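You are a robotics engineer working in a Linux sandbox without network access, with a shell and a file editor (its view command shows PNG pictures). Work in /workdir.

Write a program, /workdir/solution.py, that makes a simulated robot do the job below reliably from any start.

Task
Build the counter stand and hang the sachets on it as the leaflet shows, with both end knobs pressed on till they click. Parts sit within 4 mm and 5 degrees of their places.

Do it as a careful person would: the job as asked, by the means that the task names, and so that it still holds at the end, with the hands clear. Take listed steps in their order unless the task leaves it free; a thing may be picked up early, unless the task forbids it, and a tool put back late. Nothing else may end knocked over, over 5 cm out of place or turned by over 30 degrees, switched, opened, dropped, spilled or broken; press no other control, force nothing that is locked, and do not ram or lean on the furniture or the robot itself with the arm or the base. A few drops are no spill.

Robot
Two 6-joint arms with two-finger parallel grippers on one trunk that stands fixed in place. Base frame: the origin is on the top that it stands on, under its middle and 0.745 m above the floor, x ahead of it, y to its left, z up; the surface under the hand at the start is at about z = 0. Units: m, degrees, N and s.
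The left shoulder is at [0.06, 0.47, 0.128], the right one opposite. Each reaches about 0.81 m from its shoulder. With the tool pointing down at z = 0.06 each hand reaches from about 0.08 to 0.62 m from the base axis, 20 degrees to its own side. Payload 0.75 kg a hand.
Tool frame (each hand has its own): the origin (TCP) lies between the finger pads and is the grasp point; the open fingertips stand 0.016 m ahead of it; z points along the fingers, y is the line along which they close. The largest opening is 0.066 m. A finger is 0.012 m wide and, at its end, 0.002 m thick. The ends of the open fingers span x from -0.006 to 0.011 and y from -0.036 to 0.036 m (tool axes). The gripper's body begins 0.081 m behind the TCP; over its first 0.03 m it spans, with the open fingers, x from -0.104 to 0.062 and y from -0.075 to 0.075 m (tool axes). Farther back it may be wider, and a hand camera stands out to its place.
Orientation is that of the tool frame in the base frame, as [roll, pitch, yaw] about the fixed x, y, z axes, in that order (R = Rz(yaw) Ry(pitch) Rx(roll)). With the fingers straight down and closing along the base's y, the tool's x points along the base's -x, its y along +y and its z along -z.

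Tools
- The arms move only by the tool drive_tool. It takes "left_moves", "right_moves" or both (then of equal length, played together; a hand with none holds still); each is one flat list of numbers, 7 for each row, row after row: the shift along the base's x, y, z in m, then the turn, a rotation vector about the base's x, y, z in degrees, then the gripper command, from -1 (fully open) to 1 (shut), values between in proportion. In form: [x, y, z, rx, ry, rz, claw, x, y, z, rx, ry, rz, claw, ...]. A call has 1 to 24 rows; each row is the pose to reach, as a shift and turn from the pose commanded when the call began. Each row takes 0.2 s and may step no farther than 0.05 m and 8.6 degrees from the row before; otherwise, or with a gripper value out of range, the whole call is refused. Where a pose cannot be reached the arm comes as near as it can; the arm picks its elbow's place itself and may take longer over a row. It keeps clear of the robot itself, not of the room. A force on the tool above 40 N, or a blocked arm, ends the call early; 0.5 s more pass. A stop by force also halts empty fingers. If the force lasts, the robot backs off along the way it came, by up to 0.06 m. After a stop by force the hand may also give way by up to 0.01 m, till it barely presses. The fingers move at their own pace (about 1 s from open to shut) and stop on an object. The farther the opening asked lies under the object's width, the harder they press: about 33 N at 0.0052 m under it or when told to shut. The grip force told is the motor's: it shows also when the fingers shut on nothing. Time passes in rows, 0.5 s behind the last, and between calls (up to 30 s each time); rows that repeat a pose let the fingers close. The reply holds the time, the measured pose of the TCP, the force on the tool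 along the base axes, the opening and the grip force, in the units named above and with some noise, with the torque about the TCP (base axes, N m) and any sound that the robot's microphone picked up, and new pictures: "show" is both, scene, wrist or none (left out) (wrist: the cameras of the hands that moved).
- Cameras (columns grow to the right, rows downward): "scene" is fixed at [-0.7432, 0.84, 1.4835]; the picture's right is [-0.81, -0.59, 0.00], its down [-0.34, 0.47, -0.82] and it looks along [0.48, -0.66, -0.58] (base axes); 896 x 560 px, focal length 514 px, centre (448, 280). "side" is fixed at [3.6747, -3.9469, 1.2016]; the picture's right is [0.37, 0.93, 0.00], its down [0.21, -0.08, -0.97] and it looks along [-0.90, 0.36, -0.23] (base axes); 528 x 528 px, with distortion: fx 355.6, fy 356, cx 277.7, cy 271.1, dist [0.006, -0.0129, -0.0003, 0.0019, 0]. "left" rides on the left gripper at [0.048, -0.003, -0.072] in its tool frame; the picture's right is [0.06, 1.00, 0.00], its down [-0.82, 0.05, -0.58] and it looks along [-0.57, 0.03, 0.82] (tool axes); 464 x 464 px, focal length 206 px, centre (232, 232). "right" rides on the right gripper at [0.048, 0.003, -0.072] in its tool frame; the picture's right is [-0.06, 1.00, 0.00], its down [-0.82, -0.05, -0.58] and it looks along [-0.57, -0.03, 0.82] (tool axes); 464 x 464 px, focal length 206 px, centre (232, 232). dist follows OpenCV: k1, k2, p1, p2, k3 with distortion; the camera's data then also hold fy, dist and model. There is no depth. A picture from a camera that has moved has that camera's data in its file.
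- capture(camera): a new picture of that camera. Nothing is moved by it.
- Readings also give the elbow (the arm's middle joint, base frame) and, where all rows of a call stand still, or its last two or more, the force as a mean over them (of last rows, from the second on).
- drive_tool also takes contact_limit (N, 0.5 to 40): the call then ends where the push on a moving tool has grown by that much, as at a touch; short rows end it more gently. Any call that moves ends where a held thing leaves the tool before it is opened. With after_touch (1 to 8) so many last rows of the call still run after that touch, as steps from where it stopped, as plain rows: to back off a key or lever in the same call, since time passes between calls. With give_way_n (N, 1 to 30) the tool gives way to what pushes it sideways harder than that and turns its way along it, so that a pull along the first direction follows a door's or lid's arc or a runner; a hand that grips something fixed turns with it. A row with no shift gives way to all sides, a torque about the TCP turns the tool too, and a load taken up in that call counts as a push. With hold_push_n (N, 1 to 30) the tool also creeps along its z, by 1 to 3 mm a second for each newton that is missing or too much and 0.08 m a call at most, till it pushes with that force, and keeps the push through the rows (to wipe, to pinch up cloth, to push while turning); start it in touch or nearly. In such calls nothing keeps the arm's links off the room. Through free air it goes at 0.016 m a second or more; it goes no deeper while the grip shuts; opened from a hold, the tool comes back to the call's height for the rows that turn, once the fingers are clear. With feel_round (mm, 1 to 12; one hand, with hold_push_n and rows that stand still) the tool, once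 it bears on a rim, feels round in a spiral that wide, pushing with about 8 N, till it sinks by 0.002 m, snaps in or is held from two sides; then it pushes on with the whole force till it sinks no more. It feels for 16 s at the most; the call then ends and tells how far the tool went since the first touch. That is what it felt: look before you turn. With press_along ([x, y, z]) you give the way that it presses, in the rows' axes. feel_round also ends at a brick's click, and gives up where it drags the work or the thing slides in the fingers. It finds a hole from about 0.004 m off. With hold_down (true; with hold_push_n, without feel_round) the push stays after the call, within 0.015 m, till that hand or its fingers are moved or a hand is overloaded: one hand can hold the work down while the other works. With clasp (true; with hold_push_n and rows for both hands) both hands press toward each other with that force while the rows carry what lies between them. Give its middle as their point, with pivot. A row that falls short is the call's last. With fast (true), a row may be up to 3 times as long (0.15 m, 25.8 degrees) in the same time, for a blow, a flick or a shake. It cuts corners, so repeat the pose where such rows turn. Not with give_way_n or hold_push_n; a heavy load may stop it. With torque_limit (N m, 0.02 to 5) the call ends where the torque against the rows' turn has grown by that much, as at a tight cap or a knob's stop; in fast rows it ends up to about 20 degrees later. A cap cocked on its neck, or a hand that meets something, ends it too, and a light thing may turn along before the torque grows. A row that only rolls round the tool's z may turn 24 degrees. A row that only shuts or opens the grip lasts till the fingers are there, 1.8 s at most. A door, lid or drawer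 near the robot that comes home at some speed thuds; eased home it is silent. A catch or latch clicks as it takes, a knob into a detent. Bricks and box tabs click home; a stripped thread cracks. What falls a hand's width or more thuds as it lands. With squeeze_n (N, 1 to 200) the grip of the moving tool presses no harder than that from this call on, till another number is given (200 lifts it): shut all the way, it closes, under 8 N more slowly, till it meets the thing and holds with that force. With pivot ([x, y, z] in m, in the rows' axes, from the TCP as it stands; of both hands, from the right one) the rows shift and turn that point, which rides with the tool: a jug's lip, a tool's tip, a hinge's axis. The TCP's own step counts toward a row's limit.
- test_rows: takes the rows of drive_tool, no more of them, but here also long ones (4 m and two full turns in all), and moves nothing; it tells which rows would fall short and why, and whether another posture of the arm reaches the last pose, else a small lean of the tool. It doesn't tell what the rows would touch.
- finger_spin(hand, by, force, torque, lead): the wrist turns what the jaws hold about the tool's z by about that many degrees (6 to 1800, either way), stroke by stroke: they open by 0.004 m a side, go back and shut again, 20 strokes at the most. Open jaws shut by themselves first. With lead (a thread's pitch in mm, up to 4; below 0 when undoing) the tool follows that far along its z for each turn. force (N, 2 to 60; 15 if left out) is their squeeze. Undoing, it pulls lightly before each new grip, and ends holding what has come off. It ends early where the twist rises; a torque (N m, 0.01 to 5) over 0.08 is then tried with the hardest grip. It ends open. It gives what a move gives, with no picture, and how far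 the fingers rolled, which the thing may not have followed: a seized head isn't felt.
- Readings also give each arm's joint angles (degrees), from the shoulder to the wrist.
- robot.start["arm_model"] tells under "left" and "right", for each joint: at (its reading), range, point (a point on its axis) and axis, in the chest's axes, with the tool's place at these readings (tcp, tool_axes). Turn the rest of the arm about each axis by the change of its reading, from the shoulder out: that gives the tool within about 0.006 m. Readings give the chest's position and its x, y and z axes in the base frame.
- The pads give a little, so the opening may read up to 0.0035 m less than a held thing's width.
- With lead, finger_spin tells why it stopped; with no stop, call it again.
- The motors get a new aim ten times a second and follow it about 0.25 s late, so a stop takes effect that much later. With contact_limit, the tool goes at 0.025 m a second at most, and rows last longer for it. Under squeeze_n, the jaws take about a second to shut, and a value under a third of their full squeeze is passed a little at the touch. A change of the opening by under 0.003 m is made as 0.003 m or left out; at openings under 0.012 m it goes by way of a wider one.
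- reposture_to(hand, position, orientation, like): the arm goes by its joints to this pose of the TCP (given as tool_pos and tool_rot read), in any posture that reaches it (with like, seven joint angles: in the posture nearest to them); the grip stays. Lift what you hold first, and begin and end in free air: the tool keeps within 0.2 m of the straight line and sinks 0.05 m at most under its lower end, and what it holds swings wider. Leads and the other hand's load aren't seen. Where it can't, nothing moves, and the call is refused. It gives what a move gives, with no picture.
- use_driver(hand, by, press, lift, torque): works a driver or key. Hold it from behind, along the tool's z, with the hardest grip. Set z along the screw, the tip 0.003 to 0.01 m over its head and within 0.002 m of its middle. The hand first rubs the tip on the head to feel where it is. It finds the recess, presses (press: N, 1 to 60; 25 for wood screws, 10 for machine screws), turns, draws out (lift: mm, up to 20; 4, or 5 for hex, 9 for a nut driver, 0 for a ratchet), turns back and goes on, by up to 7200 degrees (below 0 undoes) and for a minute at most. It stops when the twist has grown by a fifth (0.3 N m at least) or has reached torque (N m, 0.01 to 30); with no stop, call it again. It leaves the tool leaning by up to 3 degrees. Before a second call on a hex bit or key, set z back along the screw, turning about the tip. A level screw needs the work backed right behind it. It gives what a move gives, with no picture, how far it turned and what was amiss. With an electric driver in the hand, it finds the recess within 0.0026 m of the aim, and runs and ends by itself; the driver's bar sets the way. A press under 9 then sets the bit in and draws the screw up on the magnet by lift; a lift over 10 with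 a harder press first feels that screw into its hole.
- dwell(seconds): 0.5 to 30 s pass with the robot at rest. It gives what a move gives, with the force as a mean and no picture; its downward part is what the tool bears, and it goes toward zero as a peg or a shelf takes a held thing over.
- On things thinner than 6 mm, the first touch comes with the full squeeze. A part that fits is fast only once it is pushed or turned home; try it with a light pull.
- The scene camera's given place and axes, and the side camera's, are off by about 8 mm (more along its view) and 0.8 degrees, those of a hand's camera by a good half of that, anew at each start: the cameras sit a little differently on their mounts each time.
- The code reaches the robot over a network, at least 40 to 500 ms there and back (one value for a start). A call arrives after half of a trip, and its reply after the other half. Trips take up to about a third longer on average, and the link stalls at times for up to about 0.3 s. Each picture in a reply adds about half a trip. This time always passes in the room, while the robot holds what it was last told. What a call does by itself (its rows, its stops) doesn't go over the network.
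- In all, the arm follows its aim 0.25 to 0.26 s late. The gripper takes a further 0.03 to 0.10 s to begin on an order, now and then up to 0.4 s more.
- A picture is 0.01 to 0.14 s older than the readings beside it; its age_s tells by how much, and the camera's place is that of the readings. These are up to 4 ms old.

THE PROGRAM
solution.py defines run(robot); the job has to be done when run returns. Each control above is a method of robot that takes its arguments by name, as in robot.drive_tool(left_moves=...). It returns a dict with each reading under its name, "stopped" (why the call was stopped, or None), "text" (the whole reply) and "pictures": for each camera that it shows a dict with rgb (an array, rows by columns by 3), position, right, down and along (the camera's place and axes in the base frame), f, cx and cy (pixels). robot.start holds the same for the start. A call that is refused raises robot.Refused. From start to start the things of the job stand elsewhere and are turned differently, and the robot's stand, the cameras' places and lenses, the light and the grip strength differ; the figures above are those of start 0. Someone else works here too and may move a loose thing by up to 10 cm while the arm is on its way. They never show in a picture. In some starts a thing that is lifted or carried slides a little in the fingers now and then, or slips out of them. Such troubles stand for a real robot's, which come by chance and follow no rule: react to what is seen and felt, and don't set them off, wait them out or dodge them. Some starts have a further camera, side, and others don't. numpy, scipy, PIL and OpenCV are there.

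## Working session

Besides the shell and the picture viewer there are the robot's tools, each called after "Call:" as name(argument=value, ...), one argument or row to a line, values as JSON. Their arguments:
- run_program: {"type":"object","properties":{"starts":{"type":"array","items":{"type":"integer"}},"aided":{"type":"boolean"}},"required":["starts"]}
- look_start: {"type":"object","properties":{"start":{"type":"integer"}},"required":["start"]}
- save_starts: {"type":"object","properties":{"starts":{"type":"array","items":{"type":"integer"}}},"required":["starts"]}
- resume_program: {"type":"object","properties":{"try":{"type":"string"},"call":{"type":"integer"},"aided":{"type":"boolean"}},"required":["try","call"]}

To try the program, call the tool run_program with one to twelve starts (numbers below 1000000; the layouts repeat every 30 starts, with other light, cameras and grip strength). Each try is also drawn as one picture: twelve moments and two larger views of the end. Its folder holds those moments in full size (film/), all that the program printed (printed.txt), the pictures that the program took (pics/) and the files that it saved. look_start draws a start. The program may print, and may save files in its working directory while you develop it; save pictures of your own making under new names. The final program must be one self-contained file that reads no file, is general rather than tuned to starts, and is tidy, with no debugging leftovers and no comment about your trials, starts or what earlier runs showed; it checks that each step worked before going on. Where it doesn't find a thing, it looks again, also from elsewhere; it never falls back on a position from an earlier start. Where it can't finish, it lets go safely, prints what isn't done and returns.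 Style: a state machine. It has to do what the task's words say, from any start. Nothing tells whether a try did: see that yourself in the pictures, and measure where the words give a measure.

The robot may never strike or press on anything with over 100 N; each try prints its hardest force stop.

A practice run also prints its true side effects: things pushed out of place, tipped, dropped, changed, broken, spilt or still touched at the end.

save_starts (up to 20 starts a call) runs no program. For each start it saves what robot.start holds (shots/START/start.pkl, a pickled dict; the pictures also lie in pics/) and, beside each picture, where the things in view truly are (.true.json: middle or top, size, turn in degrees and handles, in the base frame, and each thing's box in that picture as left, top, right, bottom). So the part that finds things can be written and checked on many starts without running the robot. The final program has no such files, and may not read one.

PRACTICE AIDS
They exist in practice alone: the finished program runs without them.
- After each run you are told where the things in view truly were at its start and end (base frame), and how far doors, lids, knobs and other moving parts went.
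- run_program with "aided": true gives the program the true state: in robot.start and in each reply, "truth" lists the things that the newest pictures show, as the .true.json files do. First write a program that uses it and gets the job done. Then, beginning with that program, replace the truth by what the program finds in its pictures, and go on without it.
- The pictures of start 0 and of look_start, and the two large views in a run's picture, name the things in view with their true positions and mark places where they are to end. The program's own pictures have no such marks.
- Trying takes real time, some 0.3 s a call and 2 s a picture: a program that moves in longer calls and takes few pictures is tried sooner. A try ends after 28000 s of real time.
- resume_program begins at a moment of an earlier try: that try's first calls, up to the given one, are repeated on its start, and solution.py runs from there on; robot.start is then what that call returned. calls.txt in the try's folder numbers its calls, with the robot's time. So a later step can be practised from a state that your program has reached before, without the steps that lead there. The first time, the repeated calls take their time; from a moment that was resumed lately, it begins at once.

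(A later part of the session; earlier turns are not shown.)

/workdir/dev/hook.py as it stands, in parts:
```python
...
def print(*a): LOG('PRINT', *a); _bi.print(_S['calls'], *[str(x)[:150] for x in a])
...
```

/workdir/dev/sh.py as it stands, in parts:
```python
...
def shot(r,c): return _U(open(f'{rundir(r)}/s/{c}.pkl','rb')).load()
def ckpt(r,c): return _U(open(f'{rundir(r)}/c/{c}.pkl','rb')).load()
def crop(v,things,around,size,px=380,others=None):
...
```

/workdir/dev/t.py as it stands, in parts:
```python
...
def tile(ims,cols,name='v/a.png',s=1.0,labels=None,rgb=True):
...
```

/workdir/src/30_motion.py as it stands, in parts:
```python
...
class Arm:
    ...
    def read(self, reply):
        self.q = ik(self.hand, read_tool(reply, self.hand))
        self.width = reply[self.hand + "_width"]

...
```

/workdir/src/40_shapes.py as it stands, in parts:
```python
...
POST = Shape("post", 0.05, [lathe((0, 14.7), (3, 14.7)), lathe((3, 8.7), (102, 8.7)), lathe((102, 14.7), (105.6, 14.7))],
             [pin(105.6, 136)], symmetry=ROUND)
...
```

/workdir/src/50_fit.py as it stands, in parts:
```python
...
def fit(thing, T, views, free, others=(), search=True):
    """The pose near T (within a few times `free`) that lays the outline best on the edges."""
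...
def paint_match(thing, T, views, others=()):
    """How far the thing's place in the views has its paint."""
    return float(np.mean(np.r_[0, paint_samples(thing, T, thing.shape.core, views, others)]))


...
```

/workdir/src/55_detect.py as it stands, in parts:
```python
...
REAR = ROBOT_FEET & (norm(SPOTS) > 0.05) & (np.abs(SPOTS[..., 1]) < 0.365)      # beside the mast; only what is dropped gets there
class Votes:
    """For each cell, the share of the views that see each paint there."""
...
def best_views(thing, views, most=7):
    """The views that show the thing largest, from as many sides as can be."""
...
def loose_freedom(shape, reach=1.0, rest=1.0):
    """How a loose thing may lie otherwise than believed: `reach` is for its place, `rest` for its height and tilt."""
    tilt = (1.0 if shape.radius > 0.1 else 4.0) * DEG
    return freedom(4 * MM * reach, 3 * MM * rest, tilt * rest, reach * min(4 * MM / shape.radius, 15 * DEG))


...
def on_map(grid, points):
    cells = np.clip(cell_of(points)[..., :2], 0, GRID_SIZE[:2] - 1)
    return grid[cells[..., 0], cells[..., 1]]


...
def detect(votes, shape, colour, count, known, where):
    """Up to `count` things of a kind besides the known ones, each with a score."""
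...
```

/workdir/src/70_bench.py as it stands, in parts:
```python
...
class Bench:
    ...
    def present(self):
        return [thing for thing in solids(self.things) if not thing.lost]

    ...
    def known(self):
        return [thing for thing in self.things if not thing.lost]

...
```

View /workdir/v/a.png

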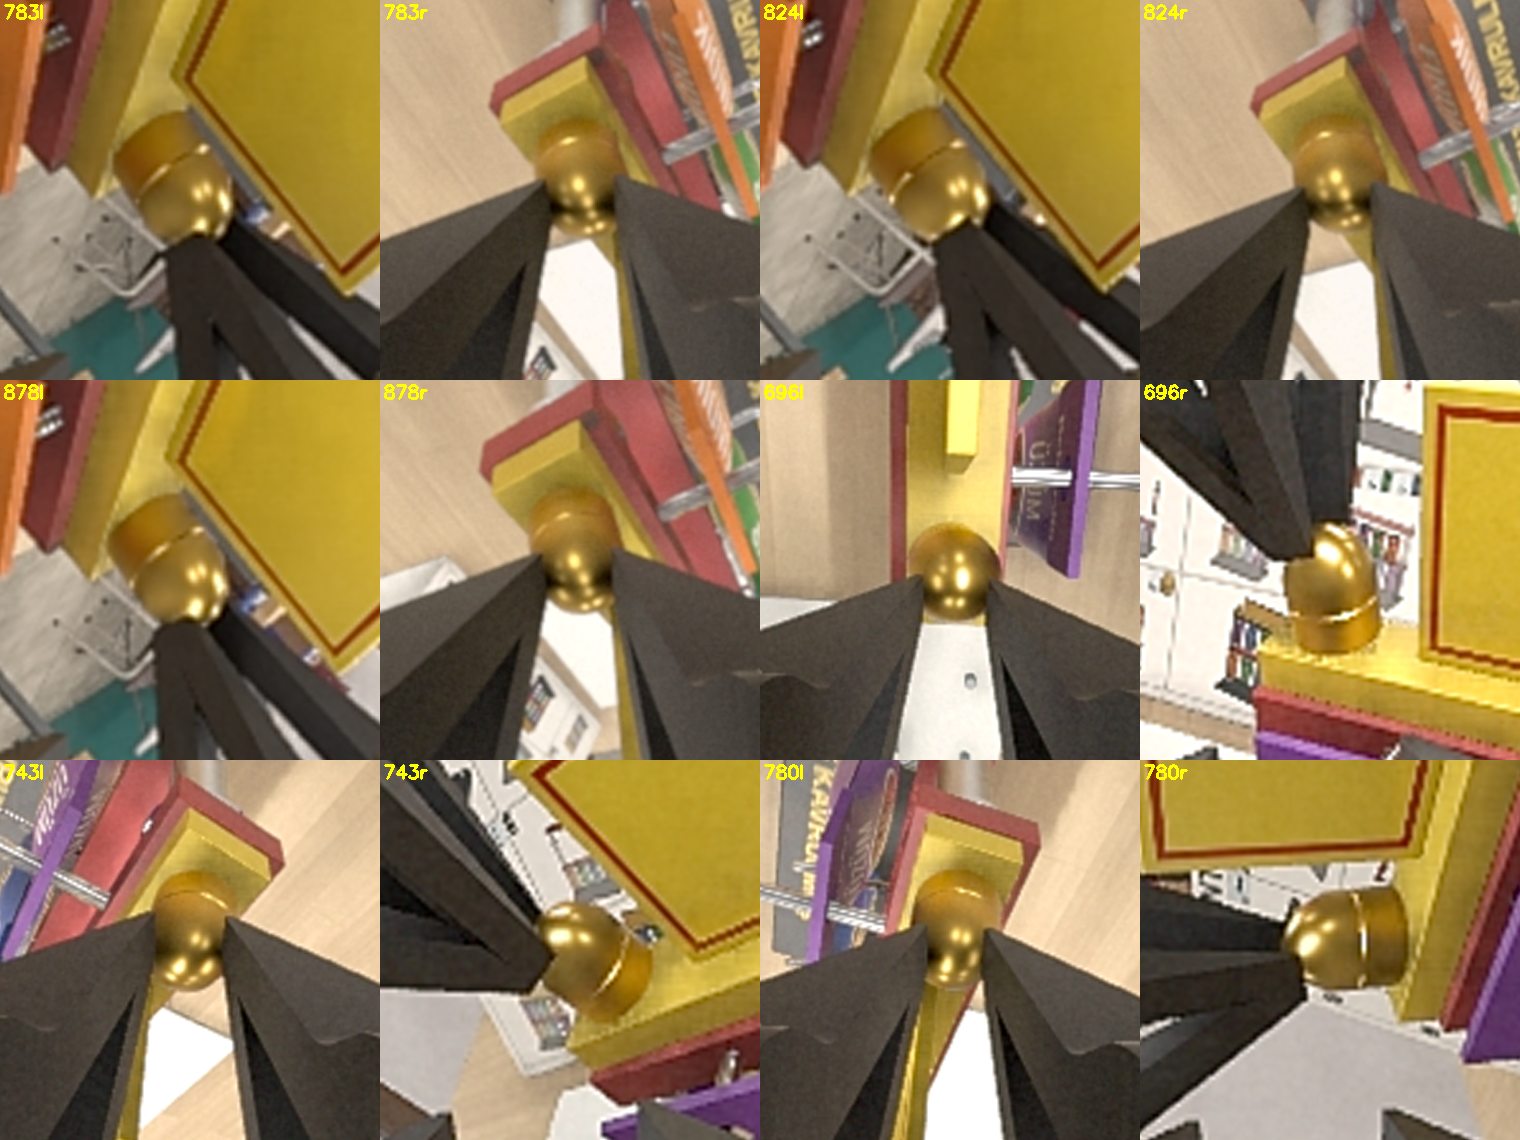

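```bash
cd /workdir && cat > /tmp/t2.py <<'P'
exec(open('/workdir/dev/sh.py').read().split('if __name__')[0])
D=shot('029_16',422); D1=shot('029_16',411)
ims=[crop(v,[],(0.115,0.047,0.06),0.12,300) for v in D['views']]+[crop(D1['views'][0],[],D1['target'],0.1,300)]
tile(ims,5)
job,name,c=ckpt('029_16',414)
t=[x for x in job.bench.things if x.lost][0]; print(t,t.T[:3,3],on_map(job.bench.where,t.middle))
views=D['views']
ch=best_views(t,views); print(len(ch))
r=fit(t,t.T,ch,loose_freedom(t.shape,1.0,0.5),job.bench.present(),True); print(r.score,r.count,r.T[:3,3],paint_match(t,r.T,ch,job.bench.present()))
votes=Votes(views,job.bench.known())
for s,f in detect(votes,POST,'chrome',3,job.bench.known(),job.bench.where|REAR): print(s,f.middle)
P
python /tmp/t2.py; sed -n '/^class Votes/,$p' src/55_detect.py; grep -n "def paint_match" -A22 src/50_fit.py
```

```text
chrome post [0.117 0.047 0.001] True
4
0.4769993584653407 239 [ 0.116  0.05  -0.   ] 0.28159240018712345
0.3375677499005525 [0.504 0.067 0.026]
0.27737495160295095 [0.486 0.185 0.026]
0.20942386603233545 [ 0.212 -0.561  0.069]
class Votes:
    """For each cell, the share of the views that see each paint there."""

    def __init__(self, views, known=()):
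        self.views, self.clear = views, [clear_pixels(view, known) for view in views]
        tally = np.zeros((GRID_SIZE[2], GRID_SIZE[0], GRID_SIZE[1], 3), np.int32)      # a byte for each paint
        for view, clear in zip(views, self.clear):
            hsv = to_hsv(view.rgb * (view.gain / 255))
            marks = np.dstack([4 * likeness(paint, hsv) + 0.5 for paint in VOTED] + [np.full(hsv.shape[:2], 4)])
            marks = np.ascontiguousarray(marks.astype(np.uint8) * clear[..., None]).view(np.int32)
            for level, z in enumerate(GRID_LOW[2] + LEVEL * np.arange(GRID_SIZE[2])):
                if z < view.eye[2] - 0.02:
                    tally[level] += flattened(view, marks, z)
        self.tally = tally.view(np.uint8).transpose(1, 2, 0, 3)

    def share(self, paint):
        paint = "yellow" if paint == "gold" else paint
        return self.tally[..., VOTED.index(paint)] / (self.tally[..., -1] + np.float32(3))

    @functools.lru_cache(4)
    def grain(self, z):
        """At height z, how the views' edges run: complex numbers of twice the angle across them, two to a cell."""
        lines, count = 0, 1.0
        for view, clear in zip(self.views, self.clear):
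            image = flattened(view, np.log(view.rgb * view.gain + 60), z, 2, cv2.INTER_LINEAR)
            seen = cv2.erode(flattened(view, clear, z, 2), np.ones((3, 3), np.uint8)) * (z < view.eye[2] - 0.05)
            slope = cv2.Sobel(image, -1, 0, 1) + 1j * cv2.Sobel(image, -1, 1, 0)
            lines, count = lines + seen * np.sum(slope ** 2, 2) / (np.sum(np.abs(slope) ** 2, 2) + 0.4), count + seen
        return lines / count

    def lined(self, z, pattern):
        """For each column, how well the edges around it at height z run as pattern(x + iy) has them."""
        kernel = pattern((np.arange(-36, 37)[:, None] + 1j * np.arange(-36, 37)) * CELL / 2)
        score = sum(cv2.filter2D(part(self.grain(z)), -1, part(kernel)) for part in (np.real, np.imag))
        return ndimage.maximum_filter(score, 2)[::2, ::2] / np.abs(kernel).sum()


def ring_pattern(around):
    """The top flange of a standing post."""
    return np.exp(-((np.abs(around) - 15 * MM) / (2 * MM)) ** 2 + 2j * np.angle(around))


def streak_pattern(yaw, around):
    """The shaft of a lying post, from the post's middle; its flanges lie across it."""
    along, across = (part(around * np.exp(-1j * yaw)) for part in (np.real, np.imag))
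    shaft = (np.abs(along + 15 * MM) < 48 * MM) & (np.abs(across) < 11 * MM)
    beyond = (np.abs(along + 75 * MM) < 9 * MM) & (np.abs(across) < 15 * MM)
    return (1.5 * beyond - shaft) * np.exp(2j * yaw)


def resting(shape, tilt):
    """The shape's pose when it lies tilted so on z = 0, with its middle over the origin."""
    T = pose(R=axis_rot(1, tilt * DEG))
    lowest = 0 if tilt == 0 else apply(T, shape.corners)[:, 2].min()
    return shifted(T, -np.r_[apply(T, shape.middle)[:2], lowest])


@functools.lru_cache(None)
def template(shape, tilt):
    """Points on a resting shape's paint, and points of free air around it."""
    T, draw = resting(shape, tilt), np.random.default_rng(0)
    painted = shape.depth(shape.cloud)[:len(shape.painted_planes)].min(0) < 0.5 * MM
    inner = apply(T, shape.cloud[painted])
    inner = inner[inner[:, 2] > min(5 * MM, inner[:, 2].mean())]
    count = round(60 + 12000 * shape.radius ** 2)
    around = inner[draw.integers(len(inner), size=60 * count)] + draw.normal(size=(60 * count, 3)) * (0.012, 0.012, 0.004)
    around = around[around[:, 2] < inner[:, 2].max() + (6 * MM if shape.radius < 0.1 else 0)]
    around = around[(cKDTree(apply(T, shape.cloud)).query(around)[0] > 7 * MM) & (around[:, 2] > 0)
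                    & (shape.depth(apply(inv(T), around)).min(0) > 0)]
    return inner[draw.choice(len(inner), count)], around[:count]


def peaks(scores, spots, most, apart):
    """Indices of the highest scores that lie well apart."""
    scores, found = scores.copy(), []
    while len(found) < most and len(scores) and scores.max() > 0.06:
        found.append(scores.argmax())
        scores[norm(spots - spots[found[-1]]) < apart] = 0
    return found


def proposals(votes, shape, colour, tilt, where, ground, most):
    """The likeliest poses of a thing that rests with a tilt."""
    if shape is POST and tilt == 0:
        scores = np.maximum(*(votes.lined(base + POST_SHOULDER - MM, ring_pattern) for base in (0, TRAY_TOP)))[where]
        return [pose(np.r_[SPOTS[where][i], ground[where][i]]) for i in peaks(scores, SPOTS[where], most, 0.025)]
    share = votes.share(colour)
    if colour == "white":
        share = share - 0.5 * votes.share("wood")
    if colour == "chrome":
        share = share + votes.share("white") * (cv2.dilate(ground, disc(0.012)) == 0)[..., None]
    share = np.pad(share, ((PAD, PAD), (PAD, PAD), (0, 4)))
    steps, flat = np.array(share.strides) // share.itemsize, share.ravel()
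    stride = 3 if shape is TRAY else 2 if shape.radius > 0.1 else 1
    inner, around = template(shape, tilt)
    level = cell_of(np.median(inner, 0))[2]
    near = ndimage.maximum_filter(share[PAD:-PAD, PAD:-PAD, level:level + 2].max(2), 11 if shape is RAIL else 3) * where
    cells = np.argwhere(near[::stride, ::stride] > 0.25) * stride
    cells = cells[np.argsort(-near[tuple(cells.T)])[:5000]]
    spots, bases = SPOTS[tuple(cells.T)], ground[tuple(cells.T)]
    origin = (cells + PAD) @ steps[:2] + np.rint(bases / LEVEL).astype(int)
    turns = 1 if tilt == 0 and shape.symmetry == ROUND else 60 if stride > 1 else 24
    yaws = np.arange(turns // (2 if tilt == 0 and shape.symmetry == 2 else 1)) * 2 * math.pi / turns

    def mean(points, yaw):
        offsets = cell_of(points @ axis_rot(2, yaw).T + GRID_LOW * (1, 1, 0)) @ steps
        return flat[origin[:, None] + offsets].mean(1)

    scores = np.array([mean(inner, yaw) - 0.8 * mean(around, yaw) for yaw in yaws])
    if colour == "chrome":
        streaks = [votes.lined(TRAY_TOP + 12 * MM, functools.partial(streak_pattern, yaw))[tuple(cells.T)] for yaw in yaws]
        scores = 0.5 * scores + 1.5 * np.array(streaks)
    distinct = []
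    for i in peaks(scores.max(0), spots, 6 * most, 0.25 if shape is TRAY else min(0.4 * shape.radius + 0.01, 0.03)):
        thing = Thing(shape, colour, flat_pose(*spots[i], bases[i], yaws[scores[:, i].argmax()]) @ resting(shape, tilt))
        if len(distinct) < most and all(overlap(thing, other) < 0.4 for other in distinct):
            distinct.append(thing)
    return [thing.T for thing in distinct]


def best_views(thing, views, most=7):
    """The views that show the thing largest, from as many sides as can be."""
    points = apply(thing.T, thing.shape.cloud[::len(thing.shape.cloud) // 24])
    sights = np.array([thing.middle - view.eye for view in views])
    worth = np.array([np.mean(view.inside(*view.project(points), 6) & ~hidden(view, points)) for view in views])
    worth, chosen = worth / np.maximum(norm(sights), 0.15), []
    while len(chosen) < most and worth.max() > 0.3:
        chosen.append(worth.argmax())
        worth = worth * (1 - 0.5 * np.maximum(unit(sights) @ unit(sights[chosen[-1]]), 0) ** 16)
        worth[chosen] = 0
    return [views[i] for i in chosen]


def end_for_end(shape, T):
    """The pose with the paint in the same place, but turned half round."""
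    paint = np.vstack(shape.pieces[:len(shape.painted_planes)])
    return turned(T, axis_rot(2, math.pi), apply(T, (paint.min(0) + paint.max(0)) / 2))


def overlap(a, b):
    """The share of the smaller thing that lies within the other."""
    a, b = sorted((a, b), key=lambda thing: thing.shape.radius)
    if norm(a.middle - b.middle) > a.shape.radius + b.shape.radius:
        return 0.0
    return np.mean(b.shape.depth(apply(inv(b.T) @ a.T, a.shape.cloud[::5])).min(0) < 2 * MM)


def loose_freedom(shape, reach=1.0, rest=1.0):
    """How a loose thing may lie otherwise than believed: `reach` is for its place, `rest` for its height and tilt."""
    tilt = (1.0 if shape.radius > 0.1 else 4.0) * DEG
    return freedom(4 * MM * reach, 3 * MM * rest, tilt * rest, reach * min(4 * MM / shape.radius, 15 * DEG))


def ground_map(things):
    return np.maximum(*(top * covered([thing for thing in things if thing.shape is shape and not thing.lost])
                        for shape, top in ((TRAY, TRAY_TOP), (FOOT, FOOT_TOP))))


def on_map(grid, points):
    cells = np.clip(cell_of(points)[..., :2], 0, GRID_SIZE[:2] - 1)
    return grid[cells[..., 0], cells[..., 1]]


def plausible(thing, where, ground):
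    """Whether the thing lies on the bench, neither sunk into it nor afloat."""
    cloud = thing.cloud()[::3]
    height = np.percentile(cloud[:, 2] - on_map(ground, cloud), 2)
    return on_map(where, cloud).mean() > 0.8 and -6 * MM < height < 16 * MM


def merit(thing, result, views, others):
    """How well a fit explains the views: by the edges, by the paint, by a bar's ends and by the foot's lettering."""
    match = paint_match(thing, thing.T, views, others) / (0.27 if thing.shape is SACHET else 0.5)
    score = result.score * result.count / (result.count + 15) * min(1, match) ** 2
    if thing.shape is FOOT:
        lettering = paint_samples(Thing(FOOT, "yellow", thing.T), thing.T, FOOT_LETTERING, views, others)
        return score * (0.85 + min(np.mean(np.r_[0, lettering]), 0.15))
    return score * (1 if thing.shape not in (RAIL, HEADER) or ends_match(thing, thing.T, views, others) else 0.7)


def detect(votes, shape, colour, count, known, where):
    """Up to `count` things of a kind besides the known ones, each with a score."""
    ground, solid = ground_map(known), solids(known)
    ground *= shape is not TRAY
    tried, vacant = [], where & ~covered([thing for thing in solid if thing.shape in (RAIL, HEADER, POST) and thing.T[2, 3] < 0.05])
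    vacant &= cv2.erode(where.astype(np.uint8), disc(0.024 if shape is POST else 0.008)) > 0
    for tilt, base in itertools.product(RESTS[shape], np.unique(ground)):
        most = count + {POST: 5, SACHET: 2, TRAY: 0}.get(shape, 1)
        for T in proposals(votes, shape, colour, tilt, vacant & (ground == base), ground, most):
            thing = Thing(shape, colour, T)
            if any(overlap(thing, other) > 0.4 for other in solid):
                continue
            views = best_views(thing, votes.views)
            turns, free = 6 if shape is SACHET and tilt == 0 else 1, loose_freedom(shape)
            fits = [fit(thing, T @ flat_pose(0, 0, 0, math.pi * k / turns), views, free, solid) for k in range(turns)]
            best = max(fits, key=lambda f: f.score)
            again = [best.T] if tilt == 0 and shape.symmetry != 1 else [best.T, end_for_end(shape, best.T)]
            for result in [best] + [fit(thing, T, views, free, solid) for T in again]:
                thing = Thing(shape, colour, result.T)
                if plausible(thing, where, ground):
                    tried.append((merit(thing, result, views, solid), thing))
    found = []
    for score, thing in sorted(tried, key=lambda t: -t[0]):
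        if len(found) < count and all(overlap(thing, other) < 0.25 for other in [*solid, *(f[1] for f in found)]):
            found.append((score, thing))
    return found


def edge_terms(things, views, known):
    """What the things' outlines say about the arm parameters, with the things' own poses left free."""
    size = len(ArmModel.SIGMA)
    H, g = np.zeros((2 * size, 2 * size)), np.zeros(2 * size)
    jacobians = np.zeros((len(views), 6, 2 * size))
    for jacobian, view in zip(jacobians, views):
        at = HANDS.index(view.hand) * size
        jacobian[:, at:at + size] = camera_jacobian(view)
    eyes, steps = np.array([view.eye for view in views]), []
    for thing in things:
        trace = Trace(thing, thing.T, views, known, 6, most=60)
        if trace.count < 20:
            continue
        weight, miss = trace.match(np.zeros(6), 2.0)
        weight *= 0.25 / (1 + (miss / 1.2) ** 2)
        across, turning = trace.J[:, :3], trace.J[:, 3:]
        by_camera = -np.hstack([across, turning + np.cross(trace.about - eyes[trace.owner], across)])
        A = np.hstack([(by_camera[:, None] @ jacobians[trace.owner])[:, 0], trace.J])
        base = thing.T[2, 3] - TRAY_TOP * (thing.T[2, 3] > TRAY_TOP / 2 and thing.shape not in (TRAY, FOOT))
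        level = thing.shape in (TRAY, FOOT, RAIL) and thing.T[2, 2] > math.cos(1.5 * DEG)
        off = np.r_[0, 0, base, np.cross(EZ, thing.T[:3, 2])] * level
        prior = np.r_[0.02, 0.02, [0.4 * MM, 0.1 * DEG, 0.1 * DEG] if level else [0.02, 0.2, 0.2], 0.2] ** -2.0
        full, slope = A.T * weight @ A, -A.T @ (weight * miss)
        own, mixed = np.linalg.inv(full[-6:, -6:] + np.diag(prior)), full[:-6, -6:]
        own_slope = slope[-6:] + prior * off
        H += full[:-6, :-6] - mixed @ own @ mixed.T
        g += slope[:-6] - mixed @ own @ own_slope
        steps.append((thing, trace.about, -own @ own_slope, -own @ mixed.T))
    return (H, g), steps


def refine(bundle, things, rounds):
    """Fits the arm models to the features and to the things' outlines together."""
    def parameters():
        return np.concatenate([bundle.models[hand].params for hand in HANDS])

    for _ in range(rounds):
        extra, steps = edge_terms(things, bundle.views, things)
        before = parameters()
        bundle.step(0.7, extra)
        for thing, about, own, by_arms in steps:
            thing.T = nudged(thing.T, own + by_arms @ (parameters() - before), about)


def disc(radius):
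    size = 2 * round(radius / CELL) + 1
    return cv2.getStructuringElement(cv2.MORPH_ELLIPSE, (size, size))


def covered(things, margin=0.0):
    """Which columns lie under or within `margin` of the things."""
    mask = np.zeros(GRID_SIZE[:2], np.uint8)
    for thing in things:
        corners = (apply(thing.T, thing.shape.corners)[:, :2] - GRID_LOW[:2]) / CELL
        cv2.fillConvexPoly(mask, cv2.convexHull(np.rint(corners[:, ::-1]).astype(np.int32)), 1)
    return cv2.dilate(mask, disc(margin)) > 0


def worktop(votes, things):
    """The columns over the bench top and the trays, where loose things can be."""
    bare = (votes.share("wood")[..., 0] > 0.4) | covered(things, CELL) | ROBOT_FEET
    bare = cv2.morphologyEx(bare.astype(np.uint8), cv2.MORPH_OPEN, disc(0.008))
    labels = ndimage.label(cv2.morphologyEx(bare, cv2.MORPH_CLOSE, disc(0.07)))[0]
    return (labels == np.bincount(labels[labels > 0]).argmax()) & ~ROBOT_FEET
246:def paint_match(thing, T, views, others=()):
247-    """How far the thing's place in the views has its paint."""
248-    return float(np.mean(np.r_[0, paint_samples(thing, T, thing.shape.core, views, others)]))
249-
250-
251-def ends_match(thing, T, views, others):
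252-    """Whether a bar's paint ends where the bar does, as far as can be seen; its long edges fit wherever it slides."""
253-    twins = [planes for other in others if other.colour == thing.colour for planes in moved_planes(
254-        other.shape.planes, T if other is thing else other.T)]
255-    for side in (-1, 1):
256-        within, beyond = (box((-8, 8), side * (130 + np.array(ys)), (3, 6)) * MM for ys in ((-18, -12, -6), (10, 16, 22)))
257-        painted = paint_samples(thing, T, within, views, others)
258-        bare = np.concatenate([1 - paint_samples(thing, T, beyond[~pierced(view.eye, apply(T, beyond), twins, 9)], [view], others)
259-                               for view in views])
260-        if any(len(samples) > 3 and samples.mean() < 0.4 for samples in (painted, bare)):
261-            return False
262-    return True
```

View /workdir/v/a.png

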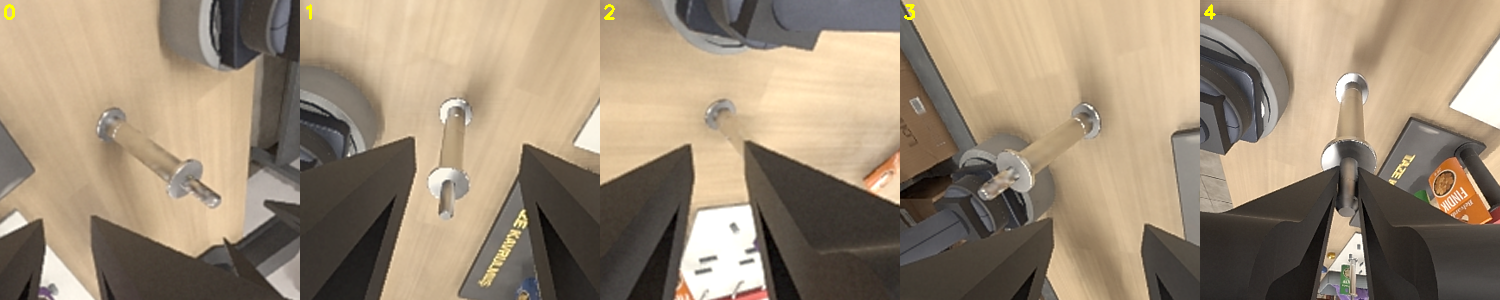

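```bash
cd /workdir && grep -n "^POST\b\|^POST =\|POST_SHOULDER" -A2 src/40_shapes.py | head -30; grep -n "core" src/*.py; grep -n "def paint_samples" -A16 src/50_fit.py; grep -n "chrome" src/*.py; grep -n "def likeness" -B22 -A14 src/*.py | cut -c1-190
```

```text
7:POST_SHOULDER, POST_TOP = 106 * MM, 136 * MM
8-RAIL_TOP, HEADER_BAR_TOP = 11 * MM, 8 * MM
9-PEG_YS, PEG_Z, PEG_RADIUS = np.array([-93, -31, 31, 93]) * MM, 5.5 * MM, 2.25 * MM
--
128:POST = Shape("post", 0.05, [lathe((0, 14.7), (3, 14.7)), lathe((3, 8.7), (102, 8.7)), lathe((102, 14.7), (105.6, 14.7))],
129-             [pin(105.6, 136)], symmetry=ROUND)
130-RAIL = Shape("rail", 0.08, [box((-15, 15), (-130, 130), (0, 10.5))],
src/40_shapes.py:69:        core = np.vstack([skin - np.clip(0.4 * (skin - middle), -8 * MM, 8 * MM) for skin, middle in skins])
src/40_shapes.py:70:        self.core = core[np.random.default_rng(0).choice(len(core), 40 if self.radius < 0.1 else 240)]
src/50_fit.py:166:    def scores(self, twists, sigma):
src/50_fit.py:175:Fit = namedtuple("Fit", "T score count rows", defaults=[None])      # rows: weighted (slopes by twist, miss)
src/50_fit.py:202:            step = tries[np.argmax(trace.scores(tries @ free.T, sigma) - 0.003 * np.sum((x + tries) ** 2, 1))]
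src/50_fit.py:248:    return float(np.mean(np.r_[0, paint_samples(thing, T, thing.shape.core, views, others)]))
src/55_detect.py:84:        score = sum(cv2.filter2D(part(self.grain(z)), -1, part(kernel)) for part in (np.real, np.imag))
src/55_detect.py:85:        return ndimage.maximum_filter(score, 2)[::2, ::2] / np.abs(kernel).sum()
src/55_detect.py:123:def peaks(scores, spots, most, apart):
src/55_detect.py:124:    """Indices of the highest scores that lie well apart."""
src/55_detect.py:125:    scores, found = scores.copy(), []
src/55_detect.py:126:    while len(found) < most and len(scores) and scores.max() > 0.06:
src/55_detect.py:127:        found.append(scores.argmax())
src/55_detect.py:128:        scores[norm(spots - spots[found[-1]]) < apart] = 0
src/55_detect.py:135:        scores = np.maximum(*(votes.lined(base + POST_SHOULDER - MM, ring_pattern) for base in (0, TRAY_TOP)))[where]
src/55_detect.py:136:        return [pose(np.r_[SPOTS[where][i], ground[where][i]]) for i in peaks(scores, SPOTS[where], most, 0.025)]
src/55_detect.py:159:    scores = np.array([mean(inner, yaw) - 0.8 * mean(around, yaw) for yaw in yaws])
src/55_detect.py:162:        scores = 0.5 * scores + 1.5 * np.array(streaks)
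src/55_detect.py:164:    for i in peaks(scores.max(0), spots, 6 * most, 0.25 if shape is TRAY else min(0.4 * shape.radius + 0.01, 0.03)):
src/55_detect.py:165:        thing = Thing(shape, colour, flat_pose(*spots[i], bases[i], yaws[scores[:, i].argmax()]) @ resting(shape, tilt))
src/55_detect.py:224:    score = result.score * result.count / (result.count + 15) * min(1, match) ** 2
src/55_detect.py:227:        return score * (0.85 + min(np.mean(np.r_[0, lettering]), 0.15))
src/55_detect.py:228:    return score * (1 if thing.shape not in (RAIL, HEADER) or ends_match(thing, thing.T, views, others) else 0.7)
src/55_detect.py:232:    """Up to `count` things of a kind besides the known ones, each with a score."""
src/55_detect.py:246:            best = max(fits, key=lambda f: f.score)
src/55_detect.py:253:    for score, thing in sorted(tried, key=lambda t: -t[0]):
src/55_detect.py:255:            found.append((score, thing))
src/70_bench.py:9:FOUND = {TRAY: 0.1, FOOT: 0.27, RAIL: 0.27, HEADER: 0.27, SACHET: 0.21, POST: 0.34, KNOB: 0.27}      # least scores of new finds
src/70_bench.py:10:SEEN = 0.25         # the least score of a thing that is seen again where it was expected
src/70_bench.py:139:            for thing, (score, found) in zip(group, detect(votes, shape, colour, len(group), self.known(), where)):
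src/70_bench.py:140:                LOG("find", thing, score, found.middle / MM, angle(found.T[:3, 2], EZ) / DEG)  #dev
src/70_bench.py:141:                if score > FOUND[shape]:
src/70_bench.py:169:                LOG("base", base, old.score, new.score, (new.T - base.T)[:3, 3] / MM)  #dev
src/70_bench.py:170:                if new.score > max(old.score + 0.15, 0.45):
src/70_bench.py:180:        result = max(fits, key=lambda f: f.score * f.count / (f.count + 15) + 0.07 * (f is fits[0]))
src/70_bench.py:182:        LOG("sight", thing, result.score, result.count, match, (apply(result.T, thing.shape.middle) - thing.middle) / MM, angle(result.T[:3, 2], EZ) / DEG)  #dev
src/70_bench.py:183:        seen = (result.score > least and result.count >= (8 if thing.shape is KNOB else 12) and match > 0.15
src/70_bench.py:232:            LOG("  saw", view.hand[0], key, result.score, result.count, twist_of(result.T @ inv(T), target)[:3] / MM, odd)  #dev
src/70_bench.py:233:            merit[key] = merit.get(key, 0) + (result.score - SEEN) * result.count
src/70_bench.py:234:            if result.score > SEEN + 0.03 * max(odd - 3, 0) and result.count >= 8:
src/70_bench.py:236:                worth += (result.score - SEEN) * min(result.count, 60)
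232:def paint_samples(thing, T, points, views, others):
233-    """How like the thing's paint the views are at points of its frame; other things there or in front are left out."""
234-    shape, likes = thing.shape, [np.zeros(0)]
235-    for view in views:
236-        free = apply(T, points[~pierced(apply(inv(T), view.eye), points, shape.planes[len(shape.painted_planes):])])
237-        pixels, depth = view.project(free)
238-        shown = view.inside(pixels, depth) & ~hidden(view, free, in_front(view, thing, T, others))
239-        if shown.any():
240-            hsv = to_hsv(view.colours(pixels[shown][None]))
241-            like = likeness({**GLOSSY, **PALE}.get(thing.colour, thing.colour), hsv)
242-            likes.append(np.maximum(like, likeness("white", hsv))[0] if thing.colour == "chrome" else like[0])
243-    return np.concatenate(likes)
244-
245-
246-def paint_match(thing, T, views, others=()):
247-    """How far the thing's place in the views has its paint."""
248-    return float(np.mean(np.r_[0, paint_samples(thing, T, thing.shape.core, views, others)]))
src/50_fit.py:9:    "chrome": (0, 999, -1, 0.25, 0.4, 0.8), "white": (0, 999, -1, 0.2, 0.72, 9), "wood": (33, 8, 0.23, 0.5, 0.42, 2),
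src/50_fit.py:150:        like = np.where(painted[:, None], likeness(GLOSSY.get(paint, paint), hsv), likeness("chrome", hsv))
src/50_fit.py:155:        floor = np.where(painted & (paint not in ("chrome", "grey")), 0.08, 0.35)[:, None]
src/50_fit.py:242:            likes.append(np.maximum(like, likeness("white", hsv))[0] if thing.colour == "chrome" else like[0])
src/55_detect.py:7:VOTED = ("red", "orange", "yellow", "green", "blue", "purple", "black", "grey", "chrome", "white", "wood")
src/55_detect.py:10:       (POST, "black", 2), (POST, "chrome", 2), (KNOB, "gold", 2))
src/55_detect.py:140:    if colour == "chrome":
src/55_detect.py:160:    if colour == "chrome":
src/62_grasps.py:150:    chrome = [PinPlace(5, POST, "chrome", [(lower, tip)], pin - RAIL_TOP) for tip in tips]
src/62_grasps.py:151:    upper = PinPlace(6, RAIL, "red", [(post, POST_TOP * EZ) for post in chrome], pin)
src/62_grasps.py:155:            *chrome, upper, *[PegPlace(7, colour, upper, y) for colour, y in zip(row[::-1], PEG_YS)],
src/50_fit.py-1-# ----------------------------------------------------------------------------
src/50_fit.py-2-# Fitting.  A shape's outline is laid on the edges in one or more views.
src/50_fit.py-3-# ----------------------------------------------------------------------------
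src/50_fit.py-4-WOOD = np.array([200, 168, 128], np.float32)
src/50_fit.py-5-PAINTS = {      # middle hue, half its range; saturation from, to; value from, to
src/50_fit.py-6-    "red": (3, 11, 0.40, 2, 0.25, 2), "orange": (22, 7, 0.58, 2, 0.3, 2), "yellow": (43, 9, 0.56, 2, 0.3, 2),
src/50_fit.py-7-    "gold": (40, 9, 0.54, 2, 0.25, 2), "green": (115, 45, 0.24, 2, 0.12, 2), "blue": (220, 24, 0.28, 2, 0.12, 2),
src/50_fit.py-8-    "purple": (290, 32, 0.26, 2, 0.12, 2), "black": (0, 999, -1, 0.5, -1, 0.4), "grey": (0, 999, -1, 0.3, -1, 0.56),
src/50_fit.py-9-    "chrome": (0, 999, -1, 0.25, 0.4, 0.8), "white": (0, 999, -1, 0.2, 0.72, 9), "wood": (33, 8, 0.23, 0.5, 0.42, 2),
src/50_fit.py-10-    "steel": (0, 999, -1, 0.24, -1, 0.74), "soot": (0, 999, -1, 0.36, -1, 0.55), "peach": (19, 8, 0.2, 2, 0.3, 2),
src/50_fit.py-11-    "mint": (115, 45, 0.12, 2, 0.12, 2), "sky": (224, 26, 0.1, 2, 0.12, 2), "lilac": (295, 36, 0.1, 2, 0.12, 2),
src/50_fit.py-12-    "lemon": (52, 18, 0.5, 2, 0.3, 2), "rose": (0, 12, 0.2, 2, 0.3, 2)}
src/50_fit.py-13-GLOSSY = {"grey": "steel", "black": "soot", "yellow": "lemon"}      # how paints may look where they catch the light
src/50_fit.py-14-PALE = {"orange": "peach", "green": "mint", "blue": "sky", "purple": "lilac", "red": "rose"}      # and at a grazing angle
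src/50_fit.py-15-
src/50_fit.py-16-
src/50_fit.py-17-def to_hsv(colours):
src/50_fit.py-18-    return cv2.cvtColor(np.ascontiguousarray(colours, np.float32), cv2.COLOR_RGB2HSV)
src/50_fit.py-19-
src/50_fit.py-20-
src/50_fit.py:21:def likeness(paint, hsv):
src/50_fit.py-22-    """How like a paint (0..1) each colour is."""
src/50_fit.py-23-    hue, spread, s_low, s_high, v_low, v_high = PAINTS[paint]
src/50_fit.py-24-    h, s, v = hsv[..., 0], hsv[..., 1], hsv[..., 2]
src/50_fit.py-25-    margins = [(spread - np.abs((h - hue + 180) % 360 - 180)) / (2 + 0.3 * spread),
src/50_fit.py-26-               np.minimum(s - s_low, s_high - s) / 0.12, np.minimum(v - v_low, v_high - v) / 0.1]
src/50_fit.py-27-    return np.clip(0.5 + np.minimum.reduce(margins), 0, 1)
src/50_fit.py-28-
src/50_fit.py-29-
src/50_fit.py-30-def hidden(view, points, pieces=()):
src/50_fit.py-31-    """Which points the view's own fingers, the other hand or the given pieces hide."""
src/50_fit.py-32-    return (pierced(view.eye, points, finger_planes(view.tool, view.width)) & view.dark(points)
src/50_fit.py-33-            | pierced(view.eye, points, [*view.screens, *pieces]))
src/50_fit.py-34-
src/50_fit.py-35-
```

```bash
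cd /workdir && python - <<'P'
import glob,re
for f in sorted(glob.glob('runs/02[3-9]_*/log.txt')):
    cur=None
    for l in open(f):
        if '== pick' in l and 'gold knob step' in l: w=l.split(); cur=[f[5:-8],w[4],'lean',w[w.index('lean')+1]]; P=[]; snap=False
        if cur and ' push ' in l: P.append(l.split(' push ')[1].strip())
        if cur and 'snap' in l: snap=True
        if cur and ('== check' in l or '== recover' in l):
            print(*cur,'OK ' if snap else 'NO ',P[1:2],P[-1:]); cur=None
P
grep -n "def push_torque" -A10 src/*.py; grep -n "KNOB" src/62_grasps.py
```

```text
023_start17 left lean 15 NO  ['16 [0.5 0.8 0.2]'] ['37 [0.2 0.7 -2.8]']
023_start17 right lean 15 NO  [] []
023_start19 right lean 15 NO  ['16 [-0.9 -1.0 -0.7]'] ['37 [-1.2 -0.8 -6.6]']
024_start11 left lean 15 OK  [] ['10 [0.5 1.3 -2.2] 12.00']
024_start11 right lean 0 OK  ['16 [-0.1 -0.3 -0.9] 12.30'] ['25 [-0.7 0.2 -2.0] 12.30']
024_start3 left lean 15 OK  ['16 [0.9 2.1 -2.5] 12.60'] ['37 [1.1 1.5 -3.0] 12.90']
024_start3 right lean 15 OK  ['16 [-0.4 -1.3 -1.5] 12.20'] ['16 [-0.4 -1.3 -1.5] 12.20']
024_start4 right lean 15 OK  ['16 [0.2 -1.6 -4.7] 11.70'] ['29 [0.3 -1.4 -5.2] 12.10']
024_start4 left lean 15 OK  ['16 [0.7 1.6 -2.4] 12.10'] ['37 [0.9 2.7 -3.6] 11.70']
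024_start8 left lean 15 OK  ['16 [-1.8 -0.2 -1.7] 12.00'] ['25 [-1.6 0.3 -2.3] 12.00']
024_start8 right lean 15 NO  ['16 [-0.9 0.2 -3.3] 12.50'] ['37 [-1.3 -0.5 -3.5] 11.80']
024_start8 right lean 15 OK  ['16 [0.1 -1.0 -2.0] 12.20'] ['25 [-0.8 -0.0 -3.4] 12.50']
026_start0 left lean 15 OK  ['16 [-0.3 1.0 -1.2] 11.50'] ['21 [-0.4 1.0 -2.1] 11.80']
026_start0 right lean 15 OK  ['16 [-1.3 -0.6 -2.1] 12.00'] ['33 [-1.6 -0.8 -2.6] 11.50']
026_start2 left lean 15 OK  ['16 [-0.9 1.8 -1.7] 12.20'] ['25 [-1.0 0.4 -2.6] 12.20']
026_start2 right lean 0 OK  [] ['10 [0.5 -0.2 -1.5] 11.80']
026_start27 right lean 15 OK  ['16 [0.2 -0.1 -0.8] 12.10'] ['25 [-0.3 -0.7 -2.2] 12.10']
026_start27 left lean 15 NO  ['16 [-0.2 0.7 -3.2] 12.10'] ['37 [-0.2 1.9 -4.1] 12.40']
026_start27 left lean 15 OK  ['16 [-1.1 0.9 -4.5] 11.80'] ['16 [-1.1 0.9 -4.5] 11.80']
026_start5 left lean 15 OK  ['16 [-0.8 1.8 -1.8] 12.20'] ['21 [-0.8 1.4 -2.2] 12.20']
026_start5 right lean 0 OK  ['16 [0.6 -0.1 -1.1] 12.60'] ['21 [0.3 0.0 -1.8] 12.60']
028_start12 left lean 15 OK  ['16 [-0.2 0.5 -2.1] 12.30'] ['16 [-0.2 0.5 -2.1] 12.30']
028_start12 right lean 0 OK  ['16 [-0.2 0.0 -1.2] 12.30'] ['25 [-0.4 0.6 -2.2] 12.30']
029_start13 left lean 15 OK  ['16 [-2.6 0.2 -3.1] 12.30'] ['25 [-1.4 2.2 -3.7] 11.50']
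029_start13 right lean 15 OK  ['16 [1.2 -1.9 -2.3] 12.30'] ['33 [1.4 -2.6 -3.1] 12.90']
029_start14 left lean 15 OK  ['16 [0.7 0.0 -0.9] 11.90'] ['21 [0.6 0.4 -1.9] 11.90']
029_start14 right lean 15 NO  ['16 [-1.6 -0.2 -1.3] 12.60'] ['37 [-2.5 -1.0 -2.2] 12.90']
029_start14 right lean 15 NO  ['16 [-1.7 0.9 -1.3] 12.30'] ['37 [-3.0 -0.2 -2.4] 12.60']
029_start15 left lean 15 OK  ['16 [-0.5 1.7 -1.7] 12.20'] ['16 [-0.5 1.7 -1.7] 12.20']
029_start15 right lean 15 OK  ['16 [0.3 -1.6 -2.2] 12.20'] ['16 [0.3 -1.6 -2.2] 12.20']
029_start18 left lean 15 OK  ['16 [-0.1 1.6 -1.4] 12.20'] ['21 [-0.3 1.5 -2.0] 12.60']
029_start18 right lean 15 OK  ['16 [-1.8 1.0 -2.2] 12.60'] ['37 [-2.8 0.3 -3.4] 13.30']
029_start20 left lean 15 NO  ['16 [-0.5 0.2 -2.0] 11.80'] ['37 [-2.0 1.0 -3.7] 13.00']
029_start20 left lean 15 NO  ['16 [-0.3 -0.5 -3.5] 12.20'] ['37 [-2.1 -0.3 -5.6] 13.30']
029_start20 left lean 15 OK  ['16 [-0.2 -0.9 -2.0] 11.10'] ['25 [-0.9 -0.1 -3.1] 10.90']
029_start20 right lean 0 OK  ['16 [0.0 0.2 -0.8] 12.70'] ['21 [0.6 -0.0 -2.1] 12.70']
src/10_geom.py:188:def push_torque(hand, q, force):
src/10_geom.py-189-    """What the joints must give for the TCP to push with a force."""
src/10_geom.py-190-    return moments(hand, q, lambda shoulder, elbow, wrist, tool: [(5, force, tool[..., :3, 3])])
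src/10_geom.py-191-
src/10_geom.py-192-
src/10_geom.py-193-def read_tool(reply, hand):
src/10_geom.py-194-    R = Rotation.from_euler("xyz", reply[hand + "_tool_rot"], degrees=True).as_matrix()
src/10_geom.py-195-    return pose(reply[hand + "_tool_pos"], R)
src/10_geom.py-196-
src/10_geom.py-197-
src/10_geom.py-198-def read_camera(picture):
29:    KNOB: pinches(KNOB, (0, 15, 30), lambda s, c: (6 * s, 3.5 + 5 * s), 20, 16)}
39:    KNOB: [grasp._replace(cost=abs(yaw) / 10) for yaw in (0, 14, -14)
40:           for grasp in pinches(KNOB, (45, 60, 90, 115), lambda s, c: (8 - 0.25 * abs(yaw) - 5 * abs(c), 2.5 + 5 * s), 20, 16, [yaw], lying=True)]}
96:        self.thing, thing.T = thing, seat if self.shape is KNOB else spun_like(self.shape, thing.T, seat)
156:            header, *[PinPlace(9, KNOB, "gold", [(header, tip - RAIL_TOP * EZ)], pin - RAIL_TOP - HEADER_BAR_TOP) for tip in tips]]
```

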